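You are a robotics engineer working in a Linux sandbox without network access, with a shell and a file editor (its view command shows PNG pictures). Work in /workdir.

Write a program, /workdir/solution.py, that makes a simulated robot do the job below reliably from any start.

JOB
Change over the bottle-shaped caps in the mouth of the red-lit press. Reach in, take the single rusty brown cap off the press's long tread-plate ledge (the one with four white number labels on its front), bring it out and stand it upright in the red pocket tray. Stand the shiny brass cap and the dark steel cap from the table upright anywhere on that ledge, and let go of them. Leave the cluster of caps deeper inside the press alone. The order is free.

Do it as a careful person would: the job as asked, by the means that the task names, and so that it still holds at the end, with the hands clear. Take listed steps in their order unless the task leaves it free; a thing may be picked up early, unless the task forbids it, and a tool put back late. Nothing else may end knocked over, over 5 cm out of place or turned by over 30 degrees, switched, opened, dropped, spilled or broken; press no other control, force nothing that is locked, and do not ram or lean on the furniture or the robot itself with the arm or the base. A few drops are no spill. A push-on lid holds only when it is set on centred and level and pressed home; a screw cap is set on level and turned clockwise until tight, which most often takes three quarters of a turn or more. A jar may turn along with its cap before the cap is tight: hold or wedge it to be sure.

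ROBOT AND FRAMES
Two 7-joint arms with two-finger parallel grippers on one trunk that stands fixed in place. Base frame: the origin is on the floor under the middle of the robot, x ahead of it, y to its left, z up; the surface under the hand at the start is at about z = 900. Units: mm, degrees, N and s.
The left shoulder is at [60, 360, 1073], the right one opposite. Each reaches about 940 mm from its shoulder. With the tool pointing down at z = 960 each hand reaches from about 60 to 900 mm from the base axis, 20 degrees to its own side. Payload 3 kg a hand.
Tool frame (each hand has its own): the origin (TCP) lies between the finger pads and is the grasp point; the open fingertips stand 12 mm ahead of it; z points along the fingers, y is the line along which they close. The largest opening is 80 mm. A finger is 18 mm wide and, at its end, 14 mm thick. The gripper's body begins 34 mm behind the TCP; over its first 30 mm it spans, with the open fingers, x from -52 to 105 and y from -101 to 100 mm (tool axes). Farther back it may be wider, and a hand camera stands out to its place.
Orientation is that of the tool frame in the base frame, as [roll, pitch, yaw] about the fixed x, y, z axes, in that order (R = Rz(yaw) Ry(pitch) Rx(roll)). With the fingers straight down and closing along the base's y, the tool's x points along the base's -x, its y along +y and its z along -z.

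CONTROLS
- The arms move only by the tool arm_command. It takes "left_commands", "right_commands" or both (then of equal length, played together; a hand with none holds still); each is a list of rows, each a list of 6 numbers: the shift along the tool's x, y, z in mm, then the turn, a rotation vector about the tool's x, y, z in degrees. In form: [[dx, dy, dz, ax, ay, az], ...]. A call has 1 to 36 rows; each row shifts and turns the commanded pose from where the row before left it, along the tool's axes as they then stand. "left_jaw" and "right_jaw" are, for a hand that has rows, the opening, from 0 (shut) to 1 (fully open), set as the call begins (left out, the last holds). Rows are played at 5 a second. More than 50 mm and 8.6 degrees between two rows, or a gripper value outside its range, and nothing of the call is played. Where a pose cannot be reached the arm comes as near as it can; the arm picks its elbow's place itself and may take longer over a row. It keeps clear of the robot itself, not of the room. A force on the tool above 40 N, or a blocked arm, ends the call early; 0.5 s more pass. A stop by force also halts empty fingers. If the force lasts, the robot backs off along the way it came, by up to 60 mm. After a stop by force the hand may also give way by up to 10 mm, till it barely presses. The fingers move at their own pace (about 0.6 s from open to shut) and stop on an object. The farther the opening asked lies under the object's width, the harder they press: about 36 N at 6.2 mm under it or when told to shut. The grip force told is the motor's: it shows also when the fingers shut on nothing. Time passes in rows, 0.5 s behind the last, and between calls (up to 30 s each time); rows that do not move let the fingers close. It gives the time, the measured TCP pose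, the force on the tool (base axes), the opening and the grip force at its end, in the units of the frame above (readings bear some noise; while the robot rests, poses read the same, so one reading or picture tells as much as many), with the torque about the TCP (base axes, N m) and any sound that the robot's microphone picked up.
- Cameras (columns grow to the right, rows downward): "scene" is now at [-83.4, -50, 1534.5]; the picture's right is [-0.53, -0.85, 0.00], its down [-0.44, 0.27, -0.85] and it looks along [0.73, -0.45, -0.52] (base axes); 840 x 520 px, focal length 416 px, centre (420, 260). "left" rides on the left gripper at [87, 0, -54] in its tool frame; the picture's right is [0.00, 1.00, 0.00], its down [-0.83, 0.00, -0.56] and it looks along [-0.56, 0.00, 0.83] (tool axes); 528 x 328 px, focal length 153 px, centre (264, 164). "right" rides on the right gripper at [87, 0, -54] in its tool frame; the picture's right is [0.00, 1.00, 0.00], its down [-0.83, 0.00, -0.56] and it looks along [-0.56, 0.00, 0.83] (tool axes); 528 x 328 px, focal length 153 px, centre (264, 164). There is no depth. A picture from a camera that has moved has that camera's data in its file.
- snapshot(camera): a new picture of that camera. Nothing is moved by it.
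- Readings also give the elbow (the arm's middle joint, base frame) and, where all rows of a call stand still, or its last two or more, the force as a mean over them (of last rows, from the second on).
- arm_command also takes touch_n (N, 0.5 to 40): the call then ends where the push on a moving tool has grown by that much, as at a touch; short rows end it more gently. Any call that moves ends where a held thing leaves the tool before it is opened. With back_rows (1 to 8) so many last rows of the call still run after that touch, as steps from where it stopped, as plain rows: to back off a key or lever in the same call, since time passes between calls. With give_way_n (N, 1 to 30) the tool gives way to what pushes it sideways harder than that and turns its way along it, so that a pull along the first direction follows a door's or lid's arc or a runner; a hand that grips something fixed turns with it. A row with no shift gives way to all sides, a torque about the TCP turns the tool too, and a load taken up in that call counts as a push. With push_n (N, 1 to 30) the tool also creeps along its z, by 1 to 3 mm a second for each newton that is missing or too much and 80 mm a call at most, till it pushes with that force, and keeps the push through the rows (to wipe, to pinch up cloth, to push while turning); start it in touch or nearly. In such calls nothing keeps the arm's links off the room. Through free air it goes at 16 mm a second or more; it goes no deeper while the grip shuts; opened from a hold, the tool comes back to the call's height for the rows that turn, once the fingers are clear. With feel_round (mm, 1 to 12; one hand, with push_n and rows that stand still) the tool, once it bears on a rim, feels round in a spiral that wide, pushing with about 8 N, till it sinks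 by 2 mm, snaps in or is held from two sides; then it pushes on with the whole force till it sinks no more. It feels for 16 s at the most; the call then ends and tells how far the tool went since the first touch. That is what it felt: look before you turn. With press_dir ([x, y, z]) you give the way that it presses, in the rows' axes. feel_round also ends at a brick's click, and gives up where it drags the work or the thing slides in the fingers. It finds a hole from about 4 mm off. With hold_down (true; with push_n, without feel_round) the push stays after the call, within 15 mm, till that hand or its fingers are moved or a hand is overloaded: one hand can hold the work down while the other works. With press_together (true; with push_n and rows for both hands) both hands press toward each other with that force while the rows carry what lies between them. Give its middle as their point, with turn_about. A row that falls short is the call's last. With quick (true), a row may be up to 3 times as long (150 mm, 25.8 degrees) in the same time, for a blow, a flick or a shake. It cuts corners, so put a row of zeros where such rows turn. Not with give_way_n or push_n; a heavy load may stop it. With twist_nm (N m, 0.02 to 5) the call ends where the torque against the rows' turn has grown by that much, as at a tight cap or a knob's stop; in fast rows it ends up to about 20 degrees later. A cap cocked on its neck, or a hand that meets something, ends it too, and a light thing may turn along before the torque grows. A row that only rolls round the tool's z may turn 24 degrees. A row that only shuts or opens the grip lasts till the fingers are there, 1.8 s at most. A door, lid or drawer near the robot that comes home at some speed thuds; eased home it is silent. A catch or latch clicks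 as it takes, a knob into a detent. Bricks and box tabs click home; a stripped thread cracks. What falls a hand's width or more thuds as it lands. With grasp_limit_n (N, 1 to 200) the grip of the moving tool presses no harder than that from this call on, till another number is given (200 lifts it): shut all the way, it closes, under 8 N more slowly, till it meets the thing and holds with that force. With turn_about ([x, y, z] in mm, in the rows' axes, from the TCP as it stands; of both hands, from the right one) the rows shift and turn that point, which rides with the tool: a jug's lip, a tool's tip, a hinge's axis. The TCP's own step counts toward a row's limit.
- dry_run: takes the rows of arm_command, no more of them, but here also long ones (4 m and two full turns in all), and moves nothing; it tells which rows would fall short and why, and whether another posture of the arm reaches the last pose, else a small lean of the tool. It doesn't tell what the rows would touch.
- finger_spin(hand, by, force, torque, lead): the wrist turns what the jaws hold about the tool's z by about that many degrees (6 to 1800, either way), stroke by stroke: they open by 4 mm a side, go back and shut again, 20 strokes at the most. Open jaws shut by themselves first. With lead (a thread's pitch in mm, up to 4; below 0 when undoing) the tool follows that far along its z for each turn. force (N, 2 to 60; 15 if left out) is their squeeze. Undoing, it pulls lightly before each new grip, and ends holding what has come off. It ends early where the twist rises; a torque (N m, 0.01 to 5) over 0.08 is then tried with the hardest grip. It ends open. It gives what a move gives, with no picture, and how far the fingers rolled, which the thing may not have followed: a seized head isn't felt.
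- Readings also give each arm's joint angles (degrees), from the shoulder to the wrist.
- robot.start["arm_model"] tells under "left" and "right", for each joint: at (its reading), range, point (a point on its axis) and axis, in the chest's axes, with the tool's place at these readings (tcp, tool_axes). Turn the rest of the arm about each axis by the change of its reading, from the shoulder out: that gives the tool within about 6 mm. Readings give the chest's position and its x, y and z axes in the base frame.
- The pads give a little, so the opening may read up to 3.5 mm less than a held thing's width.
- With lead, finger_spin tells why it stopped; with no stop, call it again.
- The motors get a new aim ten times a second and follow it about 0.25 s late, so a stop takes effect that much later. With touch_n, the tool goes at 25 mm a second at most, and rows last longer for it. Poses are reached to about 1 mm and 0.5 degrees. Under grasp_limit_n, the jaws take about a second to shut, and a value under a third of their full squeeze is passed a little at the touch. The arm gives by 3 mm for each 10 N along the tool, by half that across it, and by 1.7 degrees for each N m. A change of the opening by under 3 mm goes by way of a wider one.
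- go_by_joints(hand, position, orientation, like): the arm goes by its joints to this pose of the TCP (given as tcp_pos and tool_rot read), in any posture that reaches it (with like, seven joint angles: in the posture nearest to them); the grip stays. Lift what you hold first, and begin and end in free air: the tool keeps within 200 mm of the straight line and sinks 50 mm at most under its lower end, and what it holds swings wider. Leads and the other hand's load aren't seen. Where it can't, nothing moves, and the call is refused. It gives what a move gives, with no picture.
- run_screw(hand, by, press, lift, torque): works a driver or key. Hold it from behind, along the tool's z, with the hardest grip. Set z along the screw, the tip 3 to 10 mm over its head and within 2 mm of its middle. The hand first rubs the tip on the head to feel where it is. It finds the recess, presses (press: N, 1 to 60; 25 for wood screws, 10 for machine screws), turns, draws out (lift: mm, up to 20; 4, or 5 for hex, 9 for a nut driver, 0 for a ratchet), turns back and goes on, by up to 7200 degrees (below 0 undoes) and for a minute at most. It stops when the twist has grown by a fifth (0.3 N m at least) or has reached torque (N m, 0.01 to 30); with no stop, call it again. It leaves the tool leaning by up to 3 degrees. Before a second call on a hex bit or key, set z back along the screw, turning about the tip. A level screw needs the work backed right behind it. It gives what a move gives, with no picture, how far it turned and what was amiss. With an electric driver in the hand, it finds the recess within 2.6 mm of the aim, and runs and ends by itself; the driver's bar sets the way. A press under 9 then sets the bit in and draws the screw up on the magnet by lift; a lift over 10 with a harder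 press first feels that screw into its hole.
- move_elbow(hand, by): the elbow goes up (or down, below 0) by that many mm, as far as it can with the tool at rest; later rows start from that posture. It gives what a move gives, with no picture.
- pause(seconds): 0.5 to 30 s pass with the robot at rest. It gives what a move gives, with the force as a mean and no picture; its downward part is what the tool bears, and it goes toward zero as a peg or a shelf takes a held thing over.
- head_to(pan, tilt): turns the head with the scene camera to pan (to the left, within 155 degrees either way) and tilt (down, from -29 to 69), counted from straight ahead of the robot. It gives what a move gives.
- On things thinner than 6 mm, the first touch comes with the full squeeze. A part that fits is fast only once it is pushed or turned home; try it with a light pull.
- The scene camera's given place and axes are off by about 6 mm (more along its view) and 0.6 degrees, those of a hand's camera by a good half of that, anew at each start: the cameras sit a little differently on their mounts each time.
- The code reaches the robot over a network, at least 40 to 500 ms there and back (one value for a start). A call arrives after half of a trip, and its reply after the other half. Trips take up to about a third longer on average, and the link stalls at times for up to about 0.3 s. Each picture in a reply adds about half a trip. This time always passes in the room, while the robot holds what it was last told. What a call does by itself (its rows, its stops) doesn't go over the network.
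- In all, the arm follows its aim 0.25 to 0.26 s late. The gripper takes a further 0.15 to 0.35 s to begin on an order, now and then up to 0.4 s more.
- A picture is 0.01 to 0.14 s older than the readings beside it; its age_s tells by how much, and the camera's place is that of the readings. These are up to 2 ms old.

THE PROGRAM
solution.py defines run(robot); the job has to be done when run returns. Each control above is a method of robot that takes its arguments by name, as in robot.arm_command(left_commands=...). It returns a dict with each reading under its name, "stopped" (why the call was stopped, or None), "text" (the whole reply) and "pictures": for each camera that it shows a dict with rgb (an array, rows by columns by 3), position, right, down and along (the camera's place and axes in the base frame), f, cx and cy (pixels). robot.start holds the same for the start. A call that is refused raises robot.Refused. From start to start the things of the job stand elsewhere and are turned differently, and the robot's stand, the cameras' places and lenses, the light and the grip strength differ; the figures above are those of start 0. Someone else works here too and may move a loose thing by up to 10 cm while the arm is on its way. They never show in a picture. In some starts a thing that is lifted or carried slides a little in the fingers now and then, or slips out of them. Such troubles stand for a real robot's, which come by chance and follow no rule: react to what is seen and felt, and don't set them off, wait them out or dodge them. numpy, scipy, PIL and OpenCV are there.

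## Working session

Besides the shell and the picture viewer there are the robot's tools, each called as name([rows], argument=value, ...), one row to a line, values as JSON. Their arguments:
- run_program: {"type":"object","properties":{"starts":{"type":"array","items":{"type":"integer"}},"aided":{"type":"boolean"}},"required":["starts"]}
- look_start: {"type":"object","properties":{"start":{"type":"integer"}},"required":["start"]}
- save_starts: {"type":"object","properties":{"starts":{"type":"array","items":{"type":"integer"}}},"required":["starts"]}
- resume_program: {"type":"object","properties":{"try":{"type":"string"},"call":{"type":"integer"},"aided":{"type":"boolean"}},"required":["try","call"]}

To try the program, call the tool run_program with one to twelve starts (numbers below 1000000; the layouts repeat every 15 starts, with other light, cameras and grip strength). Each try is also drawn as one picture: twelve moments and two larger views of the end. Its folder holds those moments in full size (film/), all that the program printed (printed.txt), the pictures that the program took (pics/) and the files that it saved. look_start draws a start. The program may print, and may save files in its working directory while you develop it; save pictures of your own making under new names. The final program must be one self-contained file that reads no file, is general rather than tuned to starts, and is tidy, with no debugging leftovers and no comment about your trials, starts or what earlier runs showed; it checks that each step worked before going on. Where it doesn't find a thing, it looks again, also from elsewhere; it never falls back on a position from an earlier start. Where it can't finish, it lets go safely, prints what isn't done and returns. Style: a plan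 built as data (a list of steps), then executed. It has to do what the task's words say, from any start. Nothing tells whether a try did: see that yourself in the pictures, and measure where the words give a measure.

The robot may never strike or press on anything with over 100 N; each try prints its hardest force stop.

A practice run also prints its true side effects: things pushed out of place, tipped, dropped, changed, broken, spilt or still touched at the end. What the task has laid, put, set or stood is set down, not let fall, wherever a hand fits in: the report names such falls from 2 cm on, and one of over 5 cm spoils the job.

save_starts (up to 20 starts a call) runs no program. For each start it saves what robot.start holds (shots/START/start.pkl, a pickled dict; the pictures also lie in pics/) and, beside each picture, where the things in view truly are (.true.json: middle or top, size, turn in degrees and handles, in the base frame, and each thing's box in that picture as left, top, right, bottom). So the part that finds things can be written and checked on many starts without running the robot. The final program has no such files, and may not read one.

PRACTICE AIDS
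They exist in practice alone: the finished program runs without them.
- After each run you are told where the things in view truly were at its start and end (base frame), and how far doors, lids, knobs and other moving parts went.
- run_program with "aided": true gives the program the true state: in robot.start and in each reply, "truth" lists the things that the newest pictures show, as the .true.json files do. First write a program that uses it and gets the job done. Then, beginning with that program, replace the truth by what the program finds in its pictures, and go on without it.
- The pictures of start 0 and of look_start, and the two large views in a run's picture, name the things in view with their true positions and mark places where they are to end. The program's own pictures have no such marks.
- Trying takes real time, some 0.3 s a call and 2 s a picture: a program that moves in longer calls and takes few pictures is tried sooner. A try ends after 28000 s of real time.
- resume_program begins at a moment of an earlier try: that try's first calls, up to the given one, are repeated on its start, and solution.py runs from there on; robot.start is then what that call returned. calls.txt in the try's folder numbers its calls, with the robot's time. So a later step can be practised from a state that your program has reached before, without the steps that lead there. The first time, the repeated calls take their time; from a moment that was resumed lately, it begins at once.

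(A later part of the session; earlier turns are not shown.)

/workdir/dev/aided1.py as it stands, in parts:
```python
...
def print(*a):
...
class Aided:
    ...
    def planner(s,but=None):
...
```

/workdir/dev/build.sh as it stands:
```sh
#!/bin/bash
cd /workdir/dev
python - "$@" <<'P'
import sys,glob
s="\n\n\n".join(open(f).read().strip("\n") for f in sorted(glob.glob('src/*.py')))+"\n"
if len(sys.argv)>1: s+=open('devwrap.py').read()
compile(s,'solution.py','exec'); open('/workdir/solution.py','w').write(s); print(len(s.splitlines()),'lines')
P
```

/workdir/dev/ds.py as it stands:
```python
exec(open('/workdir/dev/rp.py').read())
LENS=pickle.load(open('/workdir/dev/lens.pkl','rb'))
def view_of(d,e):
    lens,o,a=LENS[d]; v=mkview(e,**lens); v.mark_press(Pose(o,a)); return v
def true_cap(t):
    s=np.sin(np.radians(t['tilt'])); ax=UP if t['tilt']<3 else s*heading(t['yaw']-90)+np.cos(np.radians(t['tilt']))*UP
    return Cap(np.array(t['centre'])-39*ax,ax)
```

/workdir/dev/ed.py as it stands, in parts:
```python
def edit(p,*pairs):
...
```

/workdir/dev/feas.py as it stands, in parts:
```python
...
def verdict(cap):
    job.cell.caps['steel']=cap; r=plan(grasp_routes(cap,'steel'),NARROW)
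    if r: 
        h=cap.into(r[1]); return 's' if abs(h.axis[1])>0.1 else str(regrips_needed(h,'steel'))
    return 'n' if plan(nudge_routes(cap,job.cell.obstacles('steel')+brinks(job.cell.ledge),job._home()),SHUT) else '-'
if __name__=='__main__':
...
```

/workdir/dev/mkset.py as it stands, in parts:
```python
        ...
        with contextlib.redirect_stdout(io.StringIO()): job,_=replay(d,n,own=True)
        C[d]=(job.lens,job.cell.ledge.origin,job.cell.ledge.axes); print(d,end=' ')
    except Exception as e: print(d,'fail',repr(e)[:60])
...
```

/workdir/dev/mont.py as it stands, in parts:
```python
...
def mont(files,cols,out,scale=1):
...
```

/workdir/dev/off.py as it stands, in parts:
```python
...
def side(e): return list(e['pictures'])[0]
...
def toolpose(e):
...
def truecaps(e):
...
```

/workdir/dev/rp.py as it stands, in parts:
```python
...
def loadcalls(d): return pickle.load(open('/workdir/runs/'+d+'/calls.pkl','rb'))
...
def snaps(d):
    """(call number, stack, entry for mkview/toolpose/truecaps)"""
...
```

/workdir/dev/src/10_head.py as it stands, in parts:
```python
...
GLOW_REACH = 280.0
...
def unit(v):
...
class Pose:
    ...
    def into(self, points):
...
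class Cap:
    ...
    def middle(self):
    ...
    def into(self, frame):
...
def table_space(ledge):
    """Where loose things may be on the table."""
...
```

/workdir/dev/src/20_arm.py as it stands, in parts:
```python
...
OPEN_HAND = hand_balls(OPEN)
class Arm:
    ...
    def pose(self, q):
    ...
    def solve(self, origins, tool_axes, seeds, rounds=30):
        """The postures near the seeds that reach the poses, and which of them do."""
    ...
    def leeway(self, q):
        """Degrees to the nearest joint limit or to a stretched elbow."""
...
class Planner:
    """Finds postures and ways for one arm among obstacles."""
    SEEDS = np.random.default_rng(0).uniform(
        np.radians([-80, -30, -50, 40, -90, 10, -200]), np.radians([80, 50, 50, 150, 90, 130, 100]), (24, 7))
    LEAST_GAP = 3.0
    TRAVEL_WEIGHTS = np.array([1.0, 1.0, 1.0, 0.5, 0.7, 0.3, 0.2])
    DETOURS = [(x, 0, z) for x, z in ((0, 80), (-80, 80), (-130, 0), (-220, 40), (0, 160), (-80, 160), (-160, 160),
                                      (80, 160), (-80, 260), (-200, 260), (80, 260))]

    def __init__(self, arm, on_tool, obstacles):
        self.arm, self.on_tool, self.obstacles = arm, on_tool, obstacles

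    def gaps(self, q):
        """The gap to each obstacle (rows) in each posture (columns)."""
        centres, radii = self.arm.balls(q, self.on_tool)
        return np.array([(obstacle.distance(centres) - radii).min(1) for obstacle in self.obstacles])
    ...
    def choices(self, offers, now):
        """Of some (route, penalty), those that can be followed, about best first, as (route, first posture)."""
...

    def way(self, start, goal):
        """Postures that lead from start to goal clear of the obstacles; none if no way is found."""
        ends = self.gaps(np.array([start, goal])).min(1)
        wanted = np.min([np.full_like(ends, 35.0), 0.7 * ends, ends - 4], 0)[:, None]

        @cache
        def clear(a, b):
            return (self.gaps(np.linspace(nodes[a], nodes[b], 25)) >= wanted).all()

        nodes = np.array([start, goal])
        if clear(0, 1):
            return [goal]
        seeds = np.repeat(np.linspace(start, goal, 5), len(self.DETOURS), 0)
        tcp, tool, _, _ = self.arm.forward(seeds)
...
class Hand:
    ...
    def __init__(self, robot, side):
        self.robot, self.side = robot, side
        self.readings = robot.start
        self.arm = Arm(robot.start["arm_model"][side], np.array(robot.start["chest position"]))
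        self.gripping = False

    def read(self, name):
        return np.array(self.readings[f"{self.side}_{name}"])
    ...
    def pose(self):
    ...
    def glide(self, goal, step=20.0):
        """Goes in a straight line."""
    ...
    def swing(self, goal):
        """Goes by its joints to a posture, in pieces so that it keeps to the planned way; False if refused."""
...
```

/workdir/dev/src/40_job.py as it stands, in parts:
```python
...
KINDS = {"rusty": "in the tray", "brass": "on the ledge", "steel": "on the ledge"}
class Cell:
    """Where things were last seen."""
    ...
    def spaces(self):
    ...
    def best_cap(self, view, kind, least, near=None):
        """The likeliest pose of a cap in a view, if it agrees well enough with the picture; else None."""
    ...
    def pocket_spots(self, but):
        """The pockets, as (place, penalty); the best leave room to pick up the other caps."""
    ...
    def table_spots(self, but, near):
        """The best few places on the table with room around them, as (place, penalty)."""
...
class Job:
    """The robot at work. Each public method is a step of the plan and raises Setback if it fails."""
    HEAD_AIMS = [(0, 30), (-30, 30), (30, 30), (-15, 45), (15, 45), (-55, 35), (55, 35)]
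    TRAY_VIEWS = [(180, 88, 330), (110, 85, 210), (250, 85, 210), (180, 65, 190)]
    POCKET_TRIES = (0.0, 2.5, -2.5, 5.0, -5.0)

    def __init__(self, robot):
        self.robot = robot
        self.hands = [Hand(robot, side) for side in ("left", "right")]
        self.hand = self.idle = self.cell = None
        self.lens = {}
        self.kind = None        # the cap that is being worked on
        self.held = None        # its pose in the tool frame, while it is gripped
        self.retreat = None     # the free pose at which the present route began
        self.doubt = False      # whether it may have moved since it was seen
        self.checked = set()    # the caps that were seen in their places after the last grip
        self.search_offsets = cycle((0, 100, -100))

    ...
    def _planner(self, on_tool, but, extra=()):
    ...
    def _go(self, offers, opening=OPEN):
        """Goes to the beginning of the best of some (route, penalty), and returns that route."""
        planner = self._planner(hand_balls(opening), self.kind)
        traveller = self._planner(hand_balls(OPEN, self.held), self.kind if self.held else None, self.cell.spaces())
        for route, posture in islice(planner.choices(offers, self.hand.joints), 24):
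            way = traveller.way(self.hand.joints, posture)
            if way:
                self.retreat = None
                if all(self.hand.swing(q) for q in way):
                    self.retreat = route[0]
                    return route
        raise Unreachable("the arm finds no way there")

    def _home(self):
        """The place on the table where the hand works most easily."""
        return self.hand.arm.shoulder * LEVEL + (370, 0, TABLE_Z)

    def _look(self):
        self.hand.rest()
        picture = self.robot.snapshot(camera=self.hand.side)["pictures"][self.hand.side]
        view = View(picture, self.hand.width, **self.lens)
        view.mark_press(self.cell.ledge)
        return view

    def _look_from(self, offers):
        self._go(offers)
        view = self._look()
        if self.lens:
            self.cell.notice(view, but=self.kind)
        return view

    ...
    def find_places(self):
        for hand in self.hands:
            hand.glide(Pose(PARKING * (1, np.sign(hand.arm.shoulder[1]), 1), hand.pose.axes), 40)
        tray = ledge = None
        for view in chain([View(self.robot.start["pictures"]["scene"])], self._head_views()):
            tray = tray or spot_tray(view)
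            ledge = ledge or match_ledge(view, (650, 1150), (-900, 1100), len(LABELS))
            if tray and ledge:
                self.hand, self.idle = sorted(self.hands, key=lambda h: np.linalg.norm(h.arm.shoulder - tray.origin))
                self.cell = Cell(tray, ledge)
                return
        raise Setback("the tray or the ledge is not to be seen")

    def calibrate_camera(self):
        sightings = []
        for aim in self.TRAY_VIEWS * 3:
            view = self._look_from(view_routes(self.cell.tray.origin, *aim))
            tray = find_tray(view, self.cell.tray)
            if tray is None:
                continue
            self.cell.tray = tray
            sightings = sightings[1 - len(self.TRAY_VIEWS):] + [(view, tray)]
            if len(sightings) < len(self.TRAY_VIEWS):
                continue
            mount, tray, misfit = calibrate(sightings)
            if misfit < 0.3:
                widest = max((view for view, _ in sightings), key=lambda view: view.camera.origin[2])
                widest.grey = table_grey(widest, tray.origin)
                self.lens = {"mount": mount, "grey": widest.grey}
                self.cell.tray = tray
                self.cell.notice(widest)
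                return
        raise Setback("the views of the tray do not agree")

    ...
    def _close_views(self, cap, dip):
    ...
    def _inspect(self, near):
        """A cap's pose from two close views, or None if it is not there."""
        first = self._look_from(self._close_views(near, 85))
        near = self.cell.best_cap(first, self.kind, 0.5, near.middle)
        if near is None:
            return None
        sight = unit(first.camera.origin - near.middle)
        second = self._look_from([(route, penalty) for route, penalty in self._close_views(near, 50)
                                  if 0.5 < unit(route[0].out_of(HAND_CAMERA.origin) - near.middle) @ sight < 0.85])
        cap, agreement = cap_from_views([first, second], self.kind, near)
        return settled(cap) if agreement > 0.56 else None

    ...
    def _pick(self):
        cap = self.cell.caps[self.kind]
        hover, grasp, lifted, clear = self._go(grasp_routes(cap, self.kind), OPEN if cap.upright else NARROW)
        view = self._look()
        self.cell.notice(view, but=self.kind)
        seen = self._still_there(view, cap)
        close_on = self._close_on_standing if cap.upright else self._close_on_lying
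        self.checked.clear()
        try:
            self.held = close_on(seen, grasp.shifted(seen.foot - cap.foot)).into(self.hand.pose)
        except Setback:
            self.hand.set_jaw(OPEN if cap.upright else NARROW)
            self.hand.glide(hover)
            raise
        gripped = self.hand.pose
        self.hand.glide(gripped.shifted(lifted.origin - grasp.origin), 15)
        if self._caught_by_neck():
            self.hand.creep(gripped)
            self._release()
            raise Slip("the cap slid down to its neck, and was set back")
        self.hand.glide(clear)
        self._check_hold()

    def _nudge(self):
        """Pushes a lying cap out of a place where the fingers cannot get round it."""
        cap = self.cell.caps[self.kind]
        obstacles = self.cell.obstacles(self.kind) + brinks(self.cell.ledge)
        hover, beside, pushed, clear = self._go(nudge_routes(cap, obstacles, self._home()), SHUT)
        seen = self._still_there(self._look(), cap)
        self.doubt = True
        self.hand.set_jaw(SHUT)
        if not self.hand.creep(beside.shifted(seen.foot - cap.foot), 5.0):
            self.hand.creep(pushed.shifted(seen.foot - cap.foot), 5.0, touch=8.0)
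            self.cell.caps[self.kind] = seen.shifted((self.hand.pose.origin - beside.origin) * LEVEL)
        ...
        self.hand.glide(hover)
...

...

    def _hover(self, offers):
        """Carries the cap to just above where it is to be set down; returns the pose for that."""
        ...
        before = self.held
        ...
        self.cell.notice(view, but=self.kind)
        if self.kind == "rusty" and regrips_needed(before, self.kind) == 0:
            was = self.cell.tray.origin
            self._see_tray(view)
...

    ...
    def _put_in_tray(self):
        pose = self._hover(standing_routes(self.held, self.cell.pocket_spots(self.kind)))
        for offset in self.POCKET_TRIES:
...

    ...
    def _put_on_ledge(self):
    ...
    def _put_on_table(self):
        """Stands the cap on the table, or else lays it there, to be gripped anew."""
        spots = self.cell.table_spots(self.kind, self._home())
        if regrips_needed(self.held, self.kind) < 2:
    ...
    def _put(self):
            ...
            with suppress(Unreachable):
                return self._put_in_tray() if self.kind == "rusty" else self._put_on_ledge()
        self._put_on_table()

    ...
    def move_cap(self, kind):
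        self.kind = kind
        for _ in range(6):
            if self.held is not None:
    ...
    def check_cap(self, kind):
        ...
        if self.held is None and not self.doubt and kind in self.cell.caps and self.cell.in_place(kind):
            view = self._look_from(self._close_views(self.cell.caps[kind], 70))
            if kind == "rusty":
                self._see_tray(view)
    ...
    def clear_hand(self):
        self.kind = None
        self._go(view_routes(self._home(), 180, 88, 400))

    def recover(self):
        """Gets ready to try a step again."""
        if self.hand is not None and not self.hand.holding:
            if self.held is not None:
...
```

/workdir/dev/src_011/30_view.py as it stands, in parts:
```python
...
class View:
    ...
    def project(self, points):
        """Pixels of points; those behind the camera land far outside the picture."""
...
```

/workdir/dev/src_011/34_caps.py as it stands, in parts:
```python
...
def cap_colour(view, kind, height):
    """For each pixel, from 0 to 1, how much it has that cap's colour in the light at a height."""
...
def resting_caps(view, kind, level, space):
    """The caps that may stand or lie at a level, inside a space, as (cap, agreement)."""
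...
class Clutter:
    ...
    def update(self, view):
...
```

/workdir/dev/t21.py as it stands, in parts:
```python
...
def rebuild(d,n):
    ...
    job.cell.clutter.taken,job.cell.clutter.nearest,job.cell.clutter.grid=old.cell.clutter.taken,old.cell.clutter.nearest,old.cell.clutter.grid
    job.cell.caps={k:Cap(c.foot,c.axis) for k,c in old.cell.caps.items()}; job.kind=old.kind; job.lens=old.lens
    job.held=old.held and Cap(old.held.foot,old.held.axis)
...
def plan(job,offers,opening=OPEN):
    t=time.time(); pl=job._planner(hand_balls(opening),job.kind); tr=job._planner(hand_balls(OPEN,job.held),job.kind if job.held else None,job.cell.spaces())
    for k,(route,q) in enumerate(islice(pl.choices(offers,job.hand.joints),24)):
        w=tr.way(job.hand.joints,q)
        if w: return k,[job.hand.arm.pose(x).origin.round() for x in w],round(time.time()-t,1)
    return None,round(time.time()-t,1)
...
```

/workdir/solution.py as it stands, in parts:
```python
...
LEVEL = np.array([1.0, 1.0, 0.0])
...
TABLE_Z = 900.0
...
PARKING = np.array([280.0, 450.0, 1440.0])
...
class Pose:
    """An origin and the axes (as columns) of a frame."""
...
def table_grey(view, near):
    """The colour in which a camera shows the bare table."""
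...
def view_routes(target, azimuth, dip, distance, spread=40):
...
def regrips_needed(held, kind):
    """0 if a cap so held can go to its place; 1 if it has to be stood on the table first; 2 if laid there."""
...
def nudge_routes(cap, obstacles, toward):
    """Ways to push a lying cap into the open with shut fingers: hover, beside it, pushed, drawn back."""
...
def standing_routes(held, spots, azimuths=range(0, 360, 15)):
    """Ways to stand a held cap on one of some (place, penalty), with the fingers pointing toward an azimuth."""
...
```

```bash
cd /workdir/dev; cat > t22.py <<'E'
exec(open('/workdir/dev/t21.py').read().split("if __name__")[0])
job=rebuild('011_start7',188); start,calls=loadcalls('011_start7'); job.hand.readings=calls[190][2]; job.held=None; job.cell.caps.pop('steel')
tr=job._planner(OPEN_HAND,None,job.cell.spaces()); q=job.hand.joints; print(np.degrees(q).round(),job.hand.arm.leeway(q[None]))
g0=tr.gaps(q[None])[:,0]; print([(k,round(g)) for k,g in enumerate(g0) if g<50],len(g0))
p=job.hand.arm.pose(q)
for d in tr.DETOURS:
    qq,r=job.hand.arm.solve(p.origin+d,p.axes,q); g=tr.gaps(np.linspace(q,qq[0],25)).min(1); w=np.min([np.full_like(g0,35),0.7*g0,g0-4],0)
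    print(d,r,[(k,round(g[k])) for k in np.where(g<w)[0]])
E
python t22.py
```

```text
[14. 41. 24. 86. 71. 23. 76.] [42.6]
[(1, 24), (35, -4)] 37
(0, 0, 80) [ True] [(np.int64(1), -32), (np.int64(2), 1), (np.int64(36), 0)]
(-80, 0, 80) [ True] [(np.int64(1), 2)]
(-130, 0, 0) [ True] [(np.int64(15), 3)]
(-220, 0, 40) [ True] [(np.int64(1), 15)]
(0, 0, 160) [ True] [(np.int64(1), -38), (np.int64(2), -14), (np.int64(36), -43)]
(-80, 0, 160) [ True] [(np.int64(1), -14), (np.int64(2), 10), (np.int64(36), 7)]
(-160, 0, 160) [ True] [(np.int64(1), -2), (np.int64(2), 30), (np.int64(36), 27)]
(80, 0, 160) [ True] [(np.int64(1), -40), (np.int64(2), -44), (np.int64(5), 25), (np.int64(36), -58)]
(-80, 0, 260) [ True] [(np.int64(1), -26), (np.int64(2), -14), (np.int64(36), -18)]
(-200, 0, 260) [ True] [(np.int64(1), -9), (np.int64(2), 14), (np.int64(36), 11)]
(80, 0, 260) [False] [(np.int64(1), -40), (np.int64(2), -41), (np.int64(5), 27), (np.int64(36), -58)]
```

```bash
cd /workdir/dev; python - <<'E'
exec(open('/workdir/dev/ed.py').read())
edit('20_arm.py',('def way(self, start, goal):','def way(self, start, goal, margin):'),
('''        """Postures that lead from start to goal clear of the obstacles; none if no way is found."""
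''','''        """Postures that lead from start to goal clear of the obstacles; none if no way is found.

        The way keeps a margin from each obstacle, or less from those that are close at its ends.
        """
'''),
('np.min([np.full_like(ends, 35.0), 0.7 * ends, ends - 4], 0)[:, None]','np.minimum(margin * np.minimum(ends / 50, 1), ends - 4)[:, None]'),
('''((0, 80), (-80, 80), (-130, 0), (-220, 40), (0, 160), (-80, 160), (-160, 160),
                                      (80, 160), (-80, 260), (-200, 260), (80, 260))]''','''((0, 80), (-80, 80), (-70, 0), (-140, 0), (-220, 50), (0, 160), (-80, 160),
                                      (-160, 160), (80, 160), (-80, 260), (-200, 260), (80, 260))]'''))
edit('40_job.py',('''        for route, posture in islice(planner.choices(offers, self.hand.joints), 24):
            way = traveller.way(self.hand.joints, posture)
            if way:
                self.retreat = None
                if all(self.hand.swing(q) for q in way):
                    self.retreat = route[0]
                    return route
''','''        for margin, most in ((35, 12), (15, 24)):
            for route, posture in islice(planner.choices(offers, self.hand.joints), most):
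                way = traveller.way(self.hand.joints, posture, margin)
                if way:
                    self.retreat = None
                    if all(self.hand.swing(q) for q in way):
                        self.retreat = route[0]
                        return route
'''))
s=open('t21.py').read()
s=s.replace('''    for k,(route,q) in enumerate(islice(pl.choices(offers,job.hand.joints),24)):
        w=tr.way(job.hand.joints,q)
        if w: return k,''','''    for m,most in((35,12),(15,24)):
      for k,(route,q) in enumerate(islice(pl.choices(offers,job.hand.joints),most)):
        w=tr.way(job.hand.joints,q,m)
        if w: return m,k,''')
open('t21.py','w').write(s)
s=open('feas.py').read().replace('tr.way(job.hand.joints,q)','tr.way(job.hand.joints,q,15)'); open('feas.py','w').write(s)
E
./build.sh dev; python t21.py
```

```text
1692 lines
[ 733.1   93.4 1002.4]
[ -20. -330.    0.] (15, 0, [array([ 664.,   94., 1003.]), array([ 621.,  -12., 1240.]), array([ 733., -462., 1322.])], 7.7)
[-20. -50.   0.] (15, 0, [array([ 514.,   94., 1053.]), array([ 731., -200., 1322.])], 8.3)
[-20. 230.   0.] (15, 0, [array([ 664.,   94., 1003.]), array([ 653.,  130., 1176.]), array([ 738.,   45., 1322.])], 7.0)
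[-500. -480. -266.] (15, 0, [array([ 664.,   94., 1003.]), array([ 599.,  -65., 1214.]), array([ 424., -630., 1145.])], 9.1)
[-500. -200. -266.] (15, 0, [array([ 664.,   94., 1003.]), array([ 424., -350., 1145.])], 10.1)
[-500.   80. -266.] (15, 0, [array([ 521.,  112., 1073.]), array([ 425.,  -70., 1145.])], 9.7)
[-500.  330. -266.] (15, 0, [array([ 664.,   94., 1003.]), array([ 425.,  180., 1145.])], 8.1)
[-250. -550. -266.] (15, 0, [array([ 664.,   94., 1003.]), array([ 576., -368., 1228.]), array([ 449., -672., 1159.])], 9.4)
[-250. -250. -266.] (15, 0, [array([ 664.,   94., 1003.]), array([ 468., -479., 1159.])], 8.8)
[-250.   50. -266.] (15, 0, [array([ 664.,   94., 1003.]), array([ 447., -100., 1159.])], 10.3)
[-250.  300. -266.] (15, 0, [array([ 664.,   94., 1003.]), array([ 447.,  150., 1159.])], 9.9)
[ -50. -450. -266.] (35, 0, [array([ 705.,  -91., 1006.]), array([ 687., -279., 1088.]), array([ 609., -600., 1011.])], 0.5)
[ -50. -180. -266.] (15, 0, [array([ 664.,   94., 1003.]), array([ 651.,  -41., 1121.]), array([ 635., -232., 1011.])], 8.4)
[ -50.   90. -266.] (35, 0, [array([ 664.,   94., 1003.]), array([ 625.,  -26., 1147.]), array([ 609.,  -60., 1011.])], 0.8)
```

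```bash
cd /workdir/dev; python - <<'E'
exec(open('/workdir/dev/ed.py').read())
edit('20_arm.py',
('''        self.gripping = False

    def read(''','''        self.parking = Pose(PARKING * (1, np.sign(self.arm.shoulder[1]), 1), self.pose.axes)
        self.home = self.arm.shoulder * LEVEL + (370, 0, TABLE_Z)     # where on the table it works most easily
        self.lens = {}      # what is known of its camera
        self.gripping = False

    def read('''))
edit('40_job.py',
('''        self.hand = self.idle = self.cell = None
        self.lens = {}
''','''        self.hand, self.idle = self.hands
        self.main = None        # the hand on the side of the tray
        self.cell = None
'''),
('''    def _home(self):
        """The place on the table where the hand works most easily."""
        return self.hand.arm.shoulder * LEVEL + (370, 0, TABLE_Z)
''','''    def _choose_hand(self, cap):
        """The main hand does the work, unless a cap is far from it and nearer to the other one."""
        spans = {hand: np.linalg.norm(cap.middle - hand.arm.shoulder) for hand in self.hands}
        if self.hand is (self.main if spans[self.main] < self.EASY_REACH else min(spans, key=spans.get)):
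            return
        self._go([([self.hand.parking], 0)])
        self.hand, self.idle, self.retreat = self.idle, self.hand, None
        if not self.hand.lens:
            view = self._look_from(view_routes(self.hand.home, 180, 88, 330))
            self.hand.lens = {"grey": table_grey(view, self.hand.home)}
'''),
('''    POCKET_TRIES = (0.0, 2.5, -2.5, 5.0, -5.0)
''','''    POCKET_TRIES = (0.0, 2.5, -2.5, 5.0, -5.0)
    EASY_REACH = 820.0
'''),
('self.hand.width, **self.lens)','self.hand.width, **self.hand.lens)'),
('        if self.lens:\n','        if self.hand.lens:\n'),
('hand.glide(Pose(PARKING * (1, np.sign(hand.arm.shoulder[1]), 1), hand.pose.axes), 40)','hand.glide(hand.parking, 40)'),
('''                self.hand, self.idle = sorted(self.hands, key=lambda h: np.linalg.norm(h.arm.shoulder - tray.origin))
                self.cell = Cell(tray, ledge)
''','''                self.hand, self.idle = sorted(self.hands, key=lambda hand: np.linalg.norm(hand.home - tray.origin))
                self.main, self.cell = self.hand, Cell(tray, ledge)
'''),
('self.lens = {"mount"','self.hand.lens = {"mount"'),
('''        first = self._look_from(self._close_views(near, 85))
''','''        self._choose_hand(near)
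        first = self._look_from(self._close_views(near, 85))
'''),
('''        cap = self.cell.caps[self.kind]
        hover, grasp, lifted, clear''','''        cap = self.cell.caps[self.kind]
        self._choose_hand(cap)
        hover, grasp, lifted, clear'''),
('nudge_routes(cap, obstacles, self._home())','nudge_routes(cap, obstacles, self.hand.home)'),
('self.cell.table_spots(self.kind, self._home())','self.cell.table_spots(self.kind, (self.hand.home + self.main.home) / 2)'),
('''        if self.kind == "rusty" and regrips_needed(before, self.kind) == 0:
''','''        if tray_matters:
'''),
('def _hover(self, offers):','def _hover(self, offers, tray_matters=False):'),
('pose = self._hover(standing_routes(self.held, self.cell.pocket_spots(self.kind)))','pose = self._hover(standing_routes(self.held, self.cell.pocket_spots(self.kind)), tray_matters=True)'),
('''                return self._put_in_tray() if self.kind == "rusty" else self._put_on_ledge()
''','''                if self.kind != "rusty":
                    return self._put_on_ledge()
                if self.hand is self.main:
                    return self._put_in_tray()
'''),
('''            view = self._look_from(self._close_views(self.cell.caps[kind], 70))
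''','''            self._choose_hand(self.cell.caps[kind])
            view = self._look_from(self._close_views(self.cell.caps[kind], 70))
'''),
('view_routes(self._home(), 180, 88, 400)','view_routes(self.hand.home, 180, 88, 400)'),
('if self.hand is not None and not self.hand.holding:','if not self.hand.holding:'))
E
grep -n "_home()\|self\.lens" src/*.py; sed -i 's/job._home()/job.hand.home/g' feas.py; sed -i 's/; job.lens=old.lens/; job.hand.lens=getattr(old,"lens",None) or old.hand.lens; job.main=job.hand/' t21.py; sed -i 's/C\[d\]=(job.lens,/C[d]=(getattr(job,"lens",None) or job.hand.lens,/' mkset.py
./build.sh dev; cp ../solution.py /tmp/normal.py; echo "Job.EASY_REACH = 500.0" >> ../solution.py
```

```text
src/20_arm.py:193:        self.lens = {}      # what is known of its camera
1710 lines
```

run_program(starts=[8,103,7], aided=true)

```text
start 8: the program ran to its end; ended at 211 s after 127 calls; force stops 0; side effects: none; picture: runs/012_start8/film.png
truly, at the start (base frame, mm): rusty cap middle [917.0, -368.0, 1205.0], turned -128.0 degrees; pocket tray middle [296.0, -380.0, 915.0], turned -90.0 degrees; brass master cap middle [292.0, -161.0, 939.0], turned -10.0 degrees; tread plate ledge top [905.0, -50.0, 1166.0], turned -90.0 degrees; stock steel cap middle [329.0, 158.0, 939.0], turned -79.0 degrees; left start button middle [535.0, 205.0, 962.0], slid to -0.0 (shut 0.0, open 4.0); right start button middle [535.0, -305.0, 962.0], slid to -0.0 (shut 0.0, open 4.0)
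truly, at the end (base frame, mm): rusty cap middle [328.0, -442.0, 945.0], turned 22.0 degrees; pocket tray middle [296.0, -380.0, 915.0], turned -90.0 degrees; brass master cap middle [884.0, -354.0, 1205.0], turned 161.0 degrees; tread plate ledge top [905.0, -50.0, 1166.0], turned -90.0 degrees; stock steel cap middle [888.0, 298.0, 1205.0], turned -139.0 degrees; right start button middle [535.0, -305.0, 962.0], slid to -0.0 (shut 0.0, open 4.0); pocket tray middle [494.0, -510.0, 915.0], turned -93.0 degrees; scouring sponge middle [476.0, -160.0, 916.0]
truly, parts that move: left start button slides from 0 (shut) to 4 (open) mm: -0 at the start, -0 to -0 on the way, -0 at the end; right start button slides from 0 (shut) to 4 (open) mm: -0 at the start, -0 to -0 on the way, -0 at the end; gauge plunger slides from 0 (shut) to 32 (open) mm: -0 at the start, -0 to -0 on the way, -0 at the end; parts scale tare button slides from 0 (shut) to 2 (open) mm: -0 at the start, -0 to -0 on the way, -0 at the end; right pin carriage slides from 0 (shut) to 485 (open) mm: 215 at the start, 215 to 215 on the way, 215 at the end; ring lift switch turns from 0 (shut) to 60 (open) degrees: 0 at the start, 0 to 0 on the way, 0 at the end; left pin carriage slides from 0 (shut) to 485 (open) mm: 0 at the start, 0 to 0 on the way, 0 at the end
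All three caps stand in their places.
cpu 25 clock 211.2

start 103: the program ran to its end; ended at 195 s after 111 calls; force stops 0; side effects: none; picture: runs/012_start103/film.png
truly, at the start (base frame, mm): rusty cap middle [867.0, -273.0, 1205.0], turned -105.0 degrees; pocket tray middle [325.0, -280.0, 915.0], turned -90.0 degrees; brass master cap middle [289.0, -107.0, 939.0], turned 159.0 degrees; tread plate ledge top [905.0, 50.0, 1166.0], turned -90.0 degrees; stock steel cap middle [335.0, 203.0, 939.0], turned -154.0 degrees; right start button middle [535.0, -205.0, 962.0], slid to -0.0 (shut 0.0, open 4.0); left start button middle [535.0, 305.0, 962.0], slid to -0.0 (shut 0.0, open 4.0)
truly, at the end (base frame, mm): rusty cap middle [357.0, -343.0, 945.0], turned 104.0 degrees; pocket tray middle [325.0, -280.0, 915.0], turned -90.0 degrees; brass master cap middle [882.0, -350.0, 1205.0], turned -91.0 degrees; tread plate ledge top [905.0, 50.0, 1166.0], turned -90.0 degrees; stock steel cap middle [874.0, 351.0, 1205.0], turned 5.0 degrees; right start button middle [535.0, -205.0, 962.0], slid to -0.0 (shut 0.0, open 4.0); pocket tray middle [523.0, -410.0, 915.0], turned -93.0 degrees; gauge plunger middle [295.0, -690.0, 1152.0], slid to -0.0 (shut 0.0, open 32.0); scouring sponge middle [505.0, -60.0, 916.0]
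truly, parts that move: right start button slides from 0 (shut) to 4 (open) mm: -0 at the start, -0 to -0 on the way, -0 at the end; left start button slides from 0 (shut) to 4 (open) mm: -0 at the start, -0 to -0 on the way, -0 at the end; parts scale tare button slides from 0 (shut) to 2 (open) mm: -0 at the start, -0 to -0 on the way, -0 at the end; right pin carriage slides from 0 (shut) to 485 (open) mm: 215 at the start, 215 to 215 on the way, 215 at the end; left pin carriage slides from 0 (shut) to 485 (open) mm: 0 at the start, 0 to 0 on the way, 0 at the end; right press ram slides from 0 (shut) to 92 (open) mm: 0.1 at the start, 0.1 to 0.1 on the way, 0.1 at the end; gauge plunger slides from 0 (shut) to 32 (open) mm: -0 at the start, -0 to -0 on the way, -0 at the end
All three caps stand in their places.
cpu 21 clock 195.3

start 7: the program ran to its end; ended at 291 s after 165 calls; force stops 0; side effects: none; picture: runs/012_start7/film.png
truly, at the start (base frame, mm): rusty cap middle [872.0, -483.0, 1205.0], turned -59.0 degrees; pocket tray middle [289.0, -480.0, 915.0], turned -90.0 degrees; brass master cap middle [290.0, -297.0, 939.0], turned 167.0 degrees; tread plate ledge top [855.0, -150.0, 1166.0], turned -90.0 degrees; stock steel cap middle [321.0, 18.0, 939.0], turned 143.0 degrees; left start button middle [485.0, 105.0, 962.0], slid to -0.0 (shut 0.0, open 4.0)
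truly, at the end (base frame, mm): rusty cap middle [321.0, -544.0, 945.0], turned 129.0 degrees; pocket tray middle [289.0, -480.0, 915.0], turned -90.0 degrees; brass master cap middle [834.0, -200.0, 1205.0], turned -114.0 degrees; tread plate ledge top [855.0, -150.0, 1166.0], turned -90.0 degrees; stock steel cap middle [836.0, -351.0, 1205.0], turned 116.0 degrees; right start button middle [485.0, -405.0, 962.0], slid to -0.0 (shut 0.0, open 4.0); scouring sponge middle [473.0, -263.0, 916.0]; pocket tray middle [487.0, -610.0, 915.0], turned -93.0 degrees
truly, parts that move: left start button slides from 0 (shut) to 4 (open) mm: -0 at the start, -0 to -0 on the way, -0 at the end; right start button slides from 0 (shut) to 4 (open) mm: -0 at the start, -0 to -0 on the way, -0 at the end; gauge plunger slides from 0 (shut) to 32 (open) mm: -0 at the start, -0 to -0 on the way, -0 at the end; parts scale tare button slides from 0 (shut) to 2 (open) mm: -0 at the start, -0 to -0 on the way, -0 at the end; right pin carriage slides from 0 (shut) to 485 (open) mm: 215 at the start, 215 to 215 on the way, 215 at the end; right press ram slides from 0 (shut) to 92 (open) mm: 0.1 at the start, 0.1 to 0.1 on the way, 0.1 at the end
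stand the brass cap on the ledge: the fingers are empty
stand the brass cap on the ledge: the fingers are empty
check the rusty cap: the cap is not where it was
All three caps stand in their places.
cpu 41 clock 291.3
```

```bash
cd /workdir/dev; sed -i 's/for _ in range(6):/for _ in range(9):/' src/40_job.py; ./build.sh dev; python mkset.py; echo; cat > t23.py <<'E'
exec(open('/workdir/dev/ds.py').read())
ims=[]
for d in LENS:
    if d<'010': continue
    lens,o,a=LENS[d]; ledge=Pose(o,a)
    for n,st,e in snaps(d):
        T=truecaps(e)
        if 'rusty' in T and abs(T['rusty']['centre'][2]-945)<2 and (('check_cap' in st and '_inspect' not in st) or '_release' in st):
            v=view_of(d,e); tc=true_cap(T['rusty'])
            if np.linalg.norm(v.camera.origin-tc.middle)>260: continue
            F=[(round(ag,2),c.upright,(c.foot-tc.foot).round()) for c,ag in resting_caps(v,'rusty',TABLE_Z,table_space(ledge)) if np.linalg.norm(c.middle-tc.middle)<60]
            up=max([f[0] for f in F if f[1]],default=0); ly=max([f[0] for f in F if not f[1]],default=0)
            print(d[4:],n,'rel' if '_release' in st else 'chk',up,ly,end=' | ')
            if up+0.07<ly+0.03 or up<0.65:
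                x,y=v.project(tc.middle).astype(int); R=45; cr=lambda a: cv2.resize(a[max(y-R,0):y+R,x-R:x+R],(200,200),interpolation=cv2.INTER_NEAREST)
                ims+=[np.uint8(np.clip(cr(v.rgb)*1.5,0,255)),np.uint8(np.dstack([cr(cap_colour(v,'rusty',900))*255]*3))]
mont(ims[:18],6,'/tmp/a.png',1)
E
python t23.py
```

```text
1710 lines
012_start103 012_start7 012_start8 
start0 50 rel 0.93 0.86 | start14 48 rel 0.92 0.77 | start14 207 chk 0.92 0.82 | start2 49 rel 0.91 0.79 | start2 107 chk 0.91 0.83 | start4 46 rel 0.91 0.78 | start4 329 chk 0.92 0.8 | start5 49 rel 0.93 0.77 | start5 106 chk 0.92 0.83 | start8 45 rel 0.93 0.79 | start8 114 chk 0.93 0.81 | start10 56 rel 0.91 0.8 | start10 114 chk 0.91 0.82 | start101 56 rel 0.92 0.77 | start101 114 chk 0.92 0.83 | start102 48 rel 0.91 0.8 | start102 105 chk 0.91 0.84 | start103 54 rel 0.9 0.79 | start103 112 chk 0.93 0.83 | start105 56 rel 0.93 0.86 | start105 112 chk 0.93 0.83 | start19 46 rel 0.92 0.78 | start19 104 chk 0.92 0.81 | start22 48 rel 0.92 0.79 | start22 106 chk 0.93 0.8 | start24 47 rel 0.92 0.82 | start24 128 chk 0.91 0.83 | start29 48 rel 0.93 0.78 | start36 52 rel 0.91 0.78 | start36 311 chk 0.92 0.88 | start7 149 rel 0.92 0.81 | start7 301 chk 0.91 0.8 | start9 47 rel 0.93 0.77 | start9 104 chk 0.92 0.84 | start103 45 rel 0.9 0.79 | start103 110 chk 0.93 0.83 | start7 48 rel 0.93 0.79 | start7 153 chk 0.9 0.76 | start8 47 rel 0.92 0.78 | start8 126 chk 0.91 0.82 | Traceback (most recent call last):
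  File "/workdir/dev/t23.py", line 17, in <module>
    mont(ims[:18],6,'/tmp/a.png',1)
    ~~~~^^^^^^^^^^^^^^^^^^^^^^^^^^^
  File "/workdir/dev/mont.py", line 6, in mont
    w=max(i.width for i in ims);h=max(i.height for i in ims)
ValueError: max() iterable argument is empty
```

View /tmp/a.png

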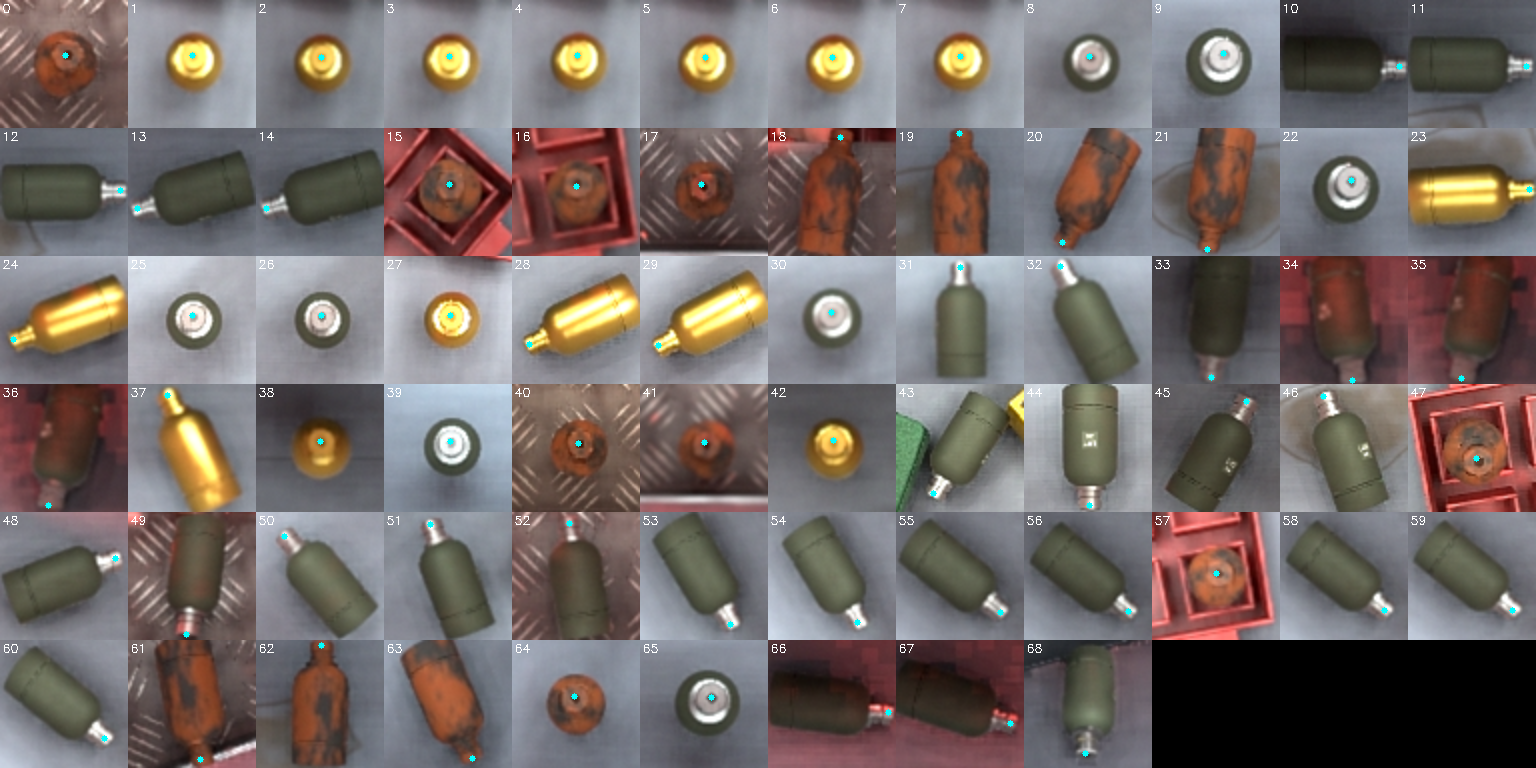

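```bash
cd /workdir/dev; cat > t24.py <<'E'
exec(open('/workdir/dev/ds.py').read())
# what notice would do wrongly, over all recorded views
ims=[]; tot=0
for d in LENS:
    if d<'010': continue
    lens,o,a=LENS[d]; ledge=Pose(o,a); known={}
    for n,st,e in snaps(d):
        if side(e)=='scene': continue
        T=truecaps(e); known.update({k:true_cap(t) for k,t in T.items()})
        if not('_look_from' in st or st[1] in('_pick',) or '_hover' in st) or 'calibrate_camera' in st: continue
        if side(e)!=('left' if d.endswith('36') else 'right'): continue
        v=view_of(d,e); cell=Cell(Pose(np.array([300.,-400,900]),np.eye(3)),ledge); cell.caps=dict(known); tot+=1
        for k in KINDS:
            if k not in known or np.linalg.norm(known[k].middle-toolpose(e).origin)<40: continue
            c=cell.best_cap(v,k,0.74)
            if c is None or ledge.into(c.middle)[0]>-GLOW_REACH: continue
            if np.linalg.norm(c.middle-known[k].middle)>45:
                print(d,n,k,st[1:3],'seen',c.middle.round(),c.upright,'true',known[k].middle.round(),'range',np.linalg.norm(v.camera.origin-c.middle).round(),'dip',np.degrees(np.arcsin(unit(v.camera.origin-c.middle)[2])).round())
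                im=np.uint8(np.clip(v.rgb*1.3,0,255)); cv2.circle(im,tuple(v.project(c.middle).astype(int).tolist()),16,(0,255,255),1); ims.append(im)
print(tot); mont(ims[:9],3,'/tmp/a.png',0.85)
E
time python t24.py
```

```text
010_start0 54 rusty ['_pick', 'move_cap'] seen [ 440. -601.  918.] False true [ 447. -543.  945.] range 481.0 dip 26.0
010_start14 95 rusty ['_pick', 'move_cap'] seen [ 409. -495.  918.] False true [ 400. -443.  945.] range 492.0 dip 25.0
010_start14 175 rusty ['_look_from', '_inspect'] seen [ 419. -487.  939.] True true [ 400. -443.  945.] range 518.0 dip 16.0
010_start4 125 rusty ['_pick', 'move_cap'] seen [ 284. -580.  939.] True true [ 320. -494.  945.] range 692.0 dip 7.0
011_start29 63 rusty ['_look_from', '_search'] seen [ 404. -490.  918.] False true [ 400. -441.  945.] range 611.0 dip 31.0
011_start29 94 rusty ['_look_from', '_inspect'] seen [ 411. -490.  939.] True true [ 400. -441.  945.] range 499.0 dip 16.0
011_start29 97 rusty ['_pick', 'move_cap'] seen [ 405. -481.  918.] False true [ 400. -441.  945.] range 476.0 dip 22.0
011_start36 147 rusty ['_look_from', '_inspect'] seen [363. 208. 939.] True true [348. 258. 945.] range 531.0 dip 16.0
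012_start7 100 rusty ['_look_from', '_inspect'] seen [ 325. -601.  939.] True true [ 321. -544.  945.] range 525.0 dip 15.0
012_start7 103 rusty ['_pick', 'move_cap'] seen [ 320. -590.  939.] True true [ 321. -544.  945.] range 484.0 dip 19.0
012_start7 119 rusty ['_look_from', '_inspect'] seen [ 324. -601.  939.] True true [ 321. -544.  945.] range 516.0 dip 15.0
376
real	1m20.299s
user	1m18.632s
sys	0m2.291s
```

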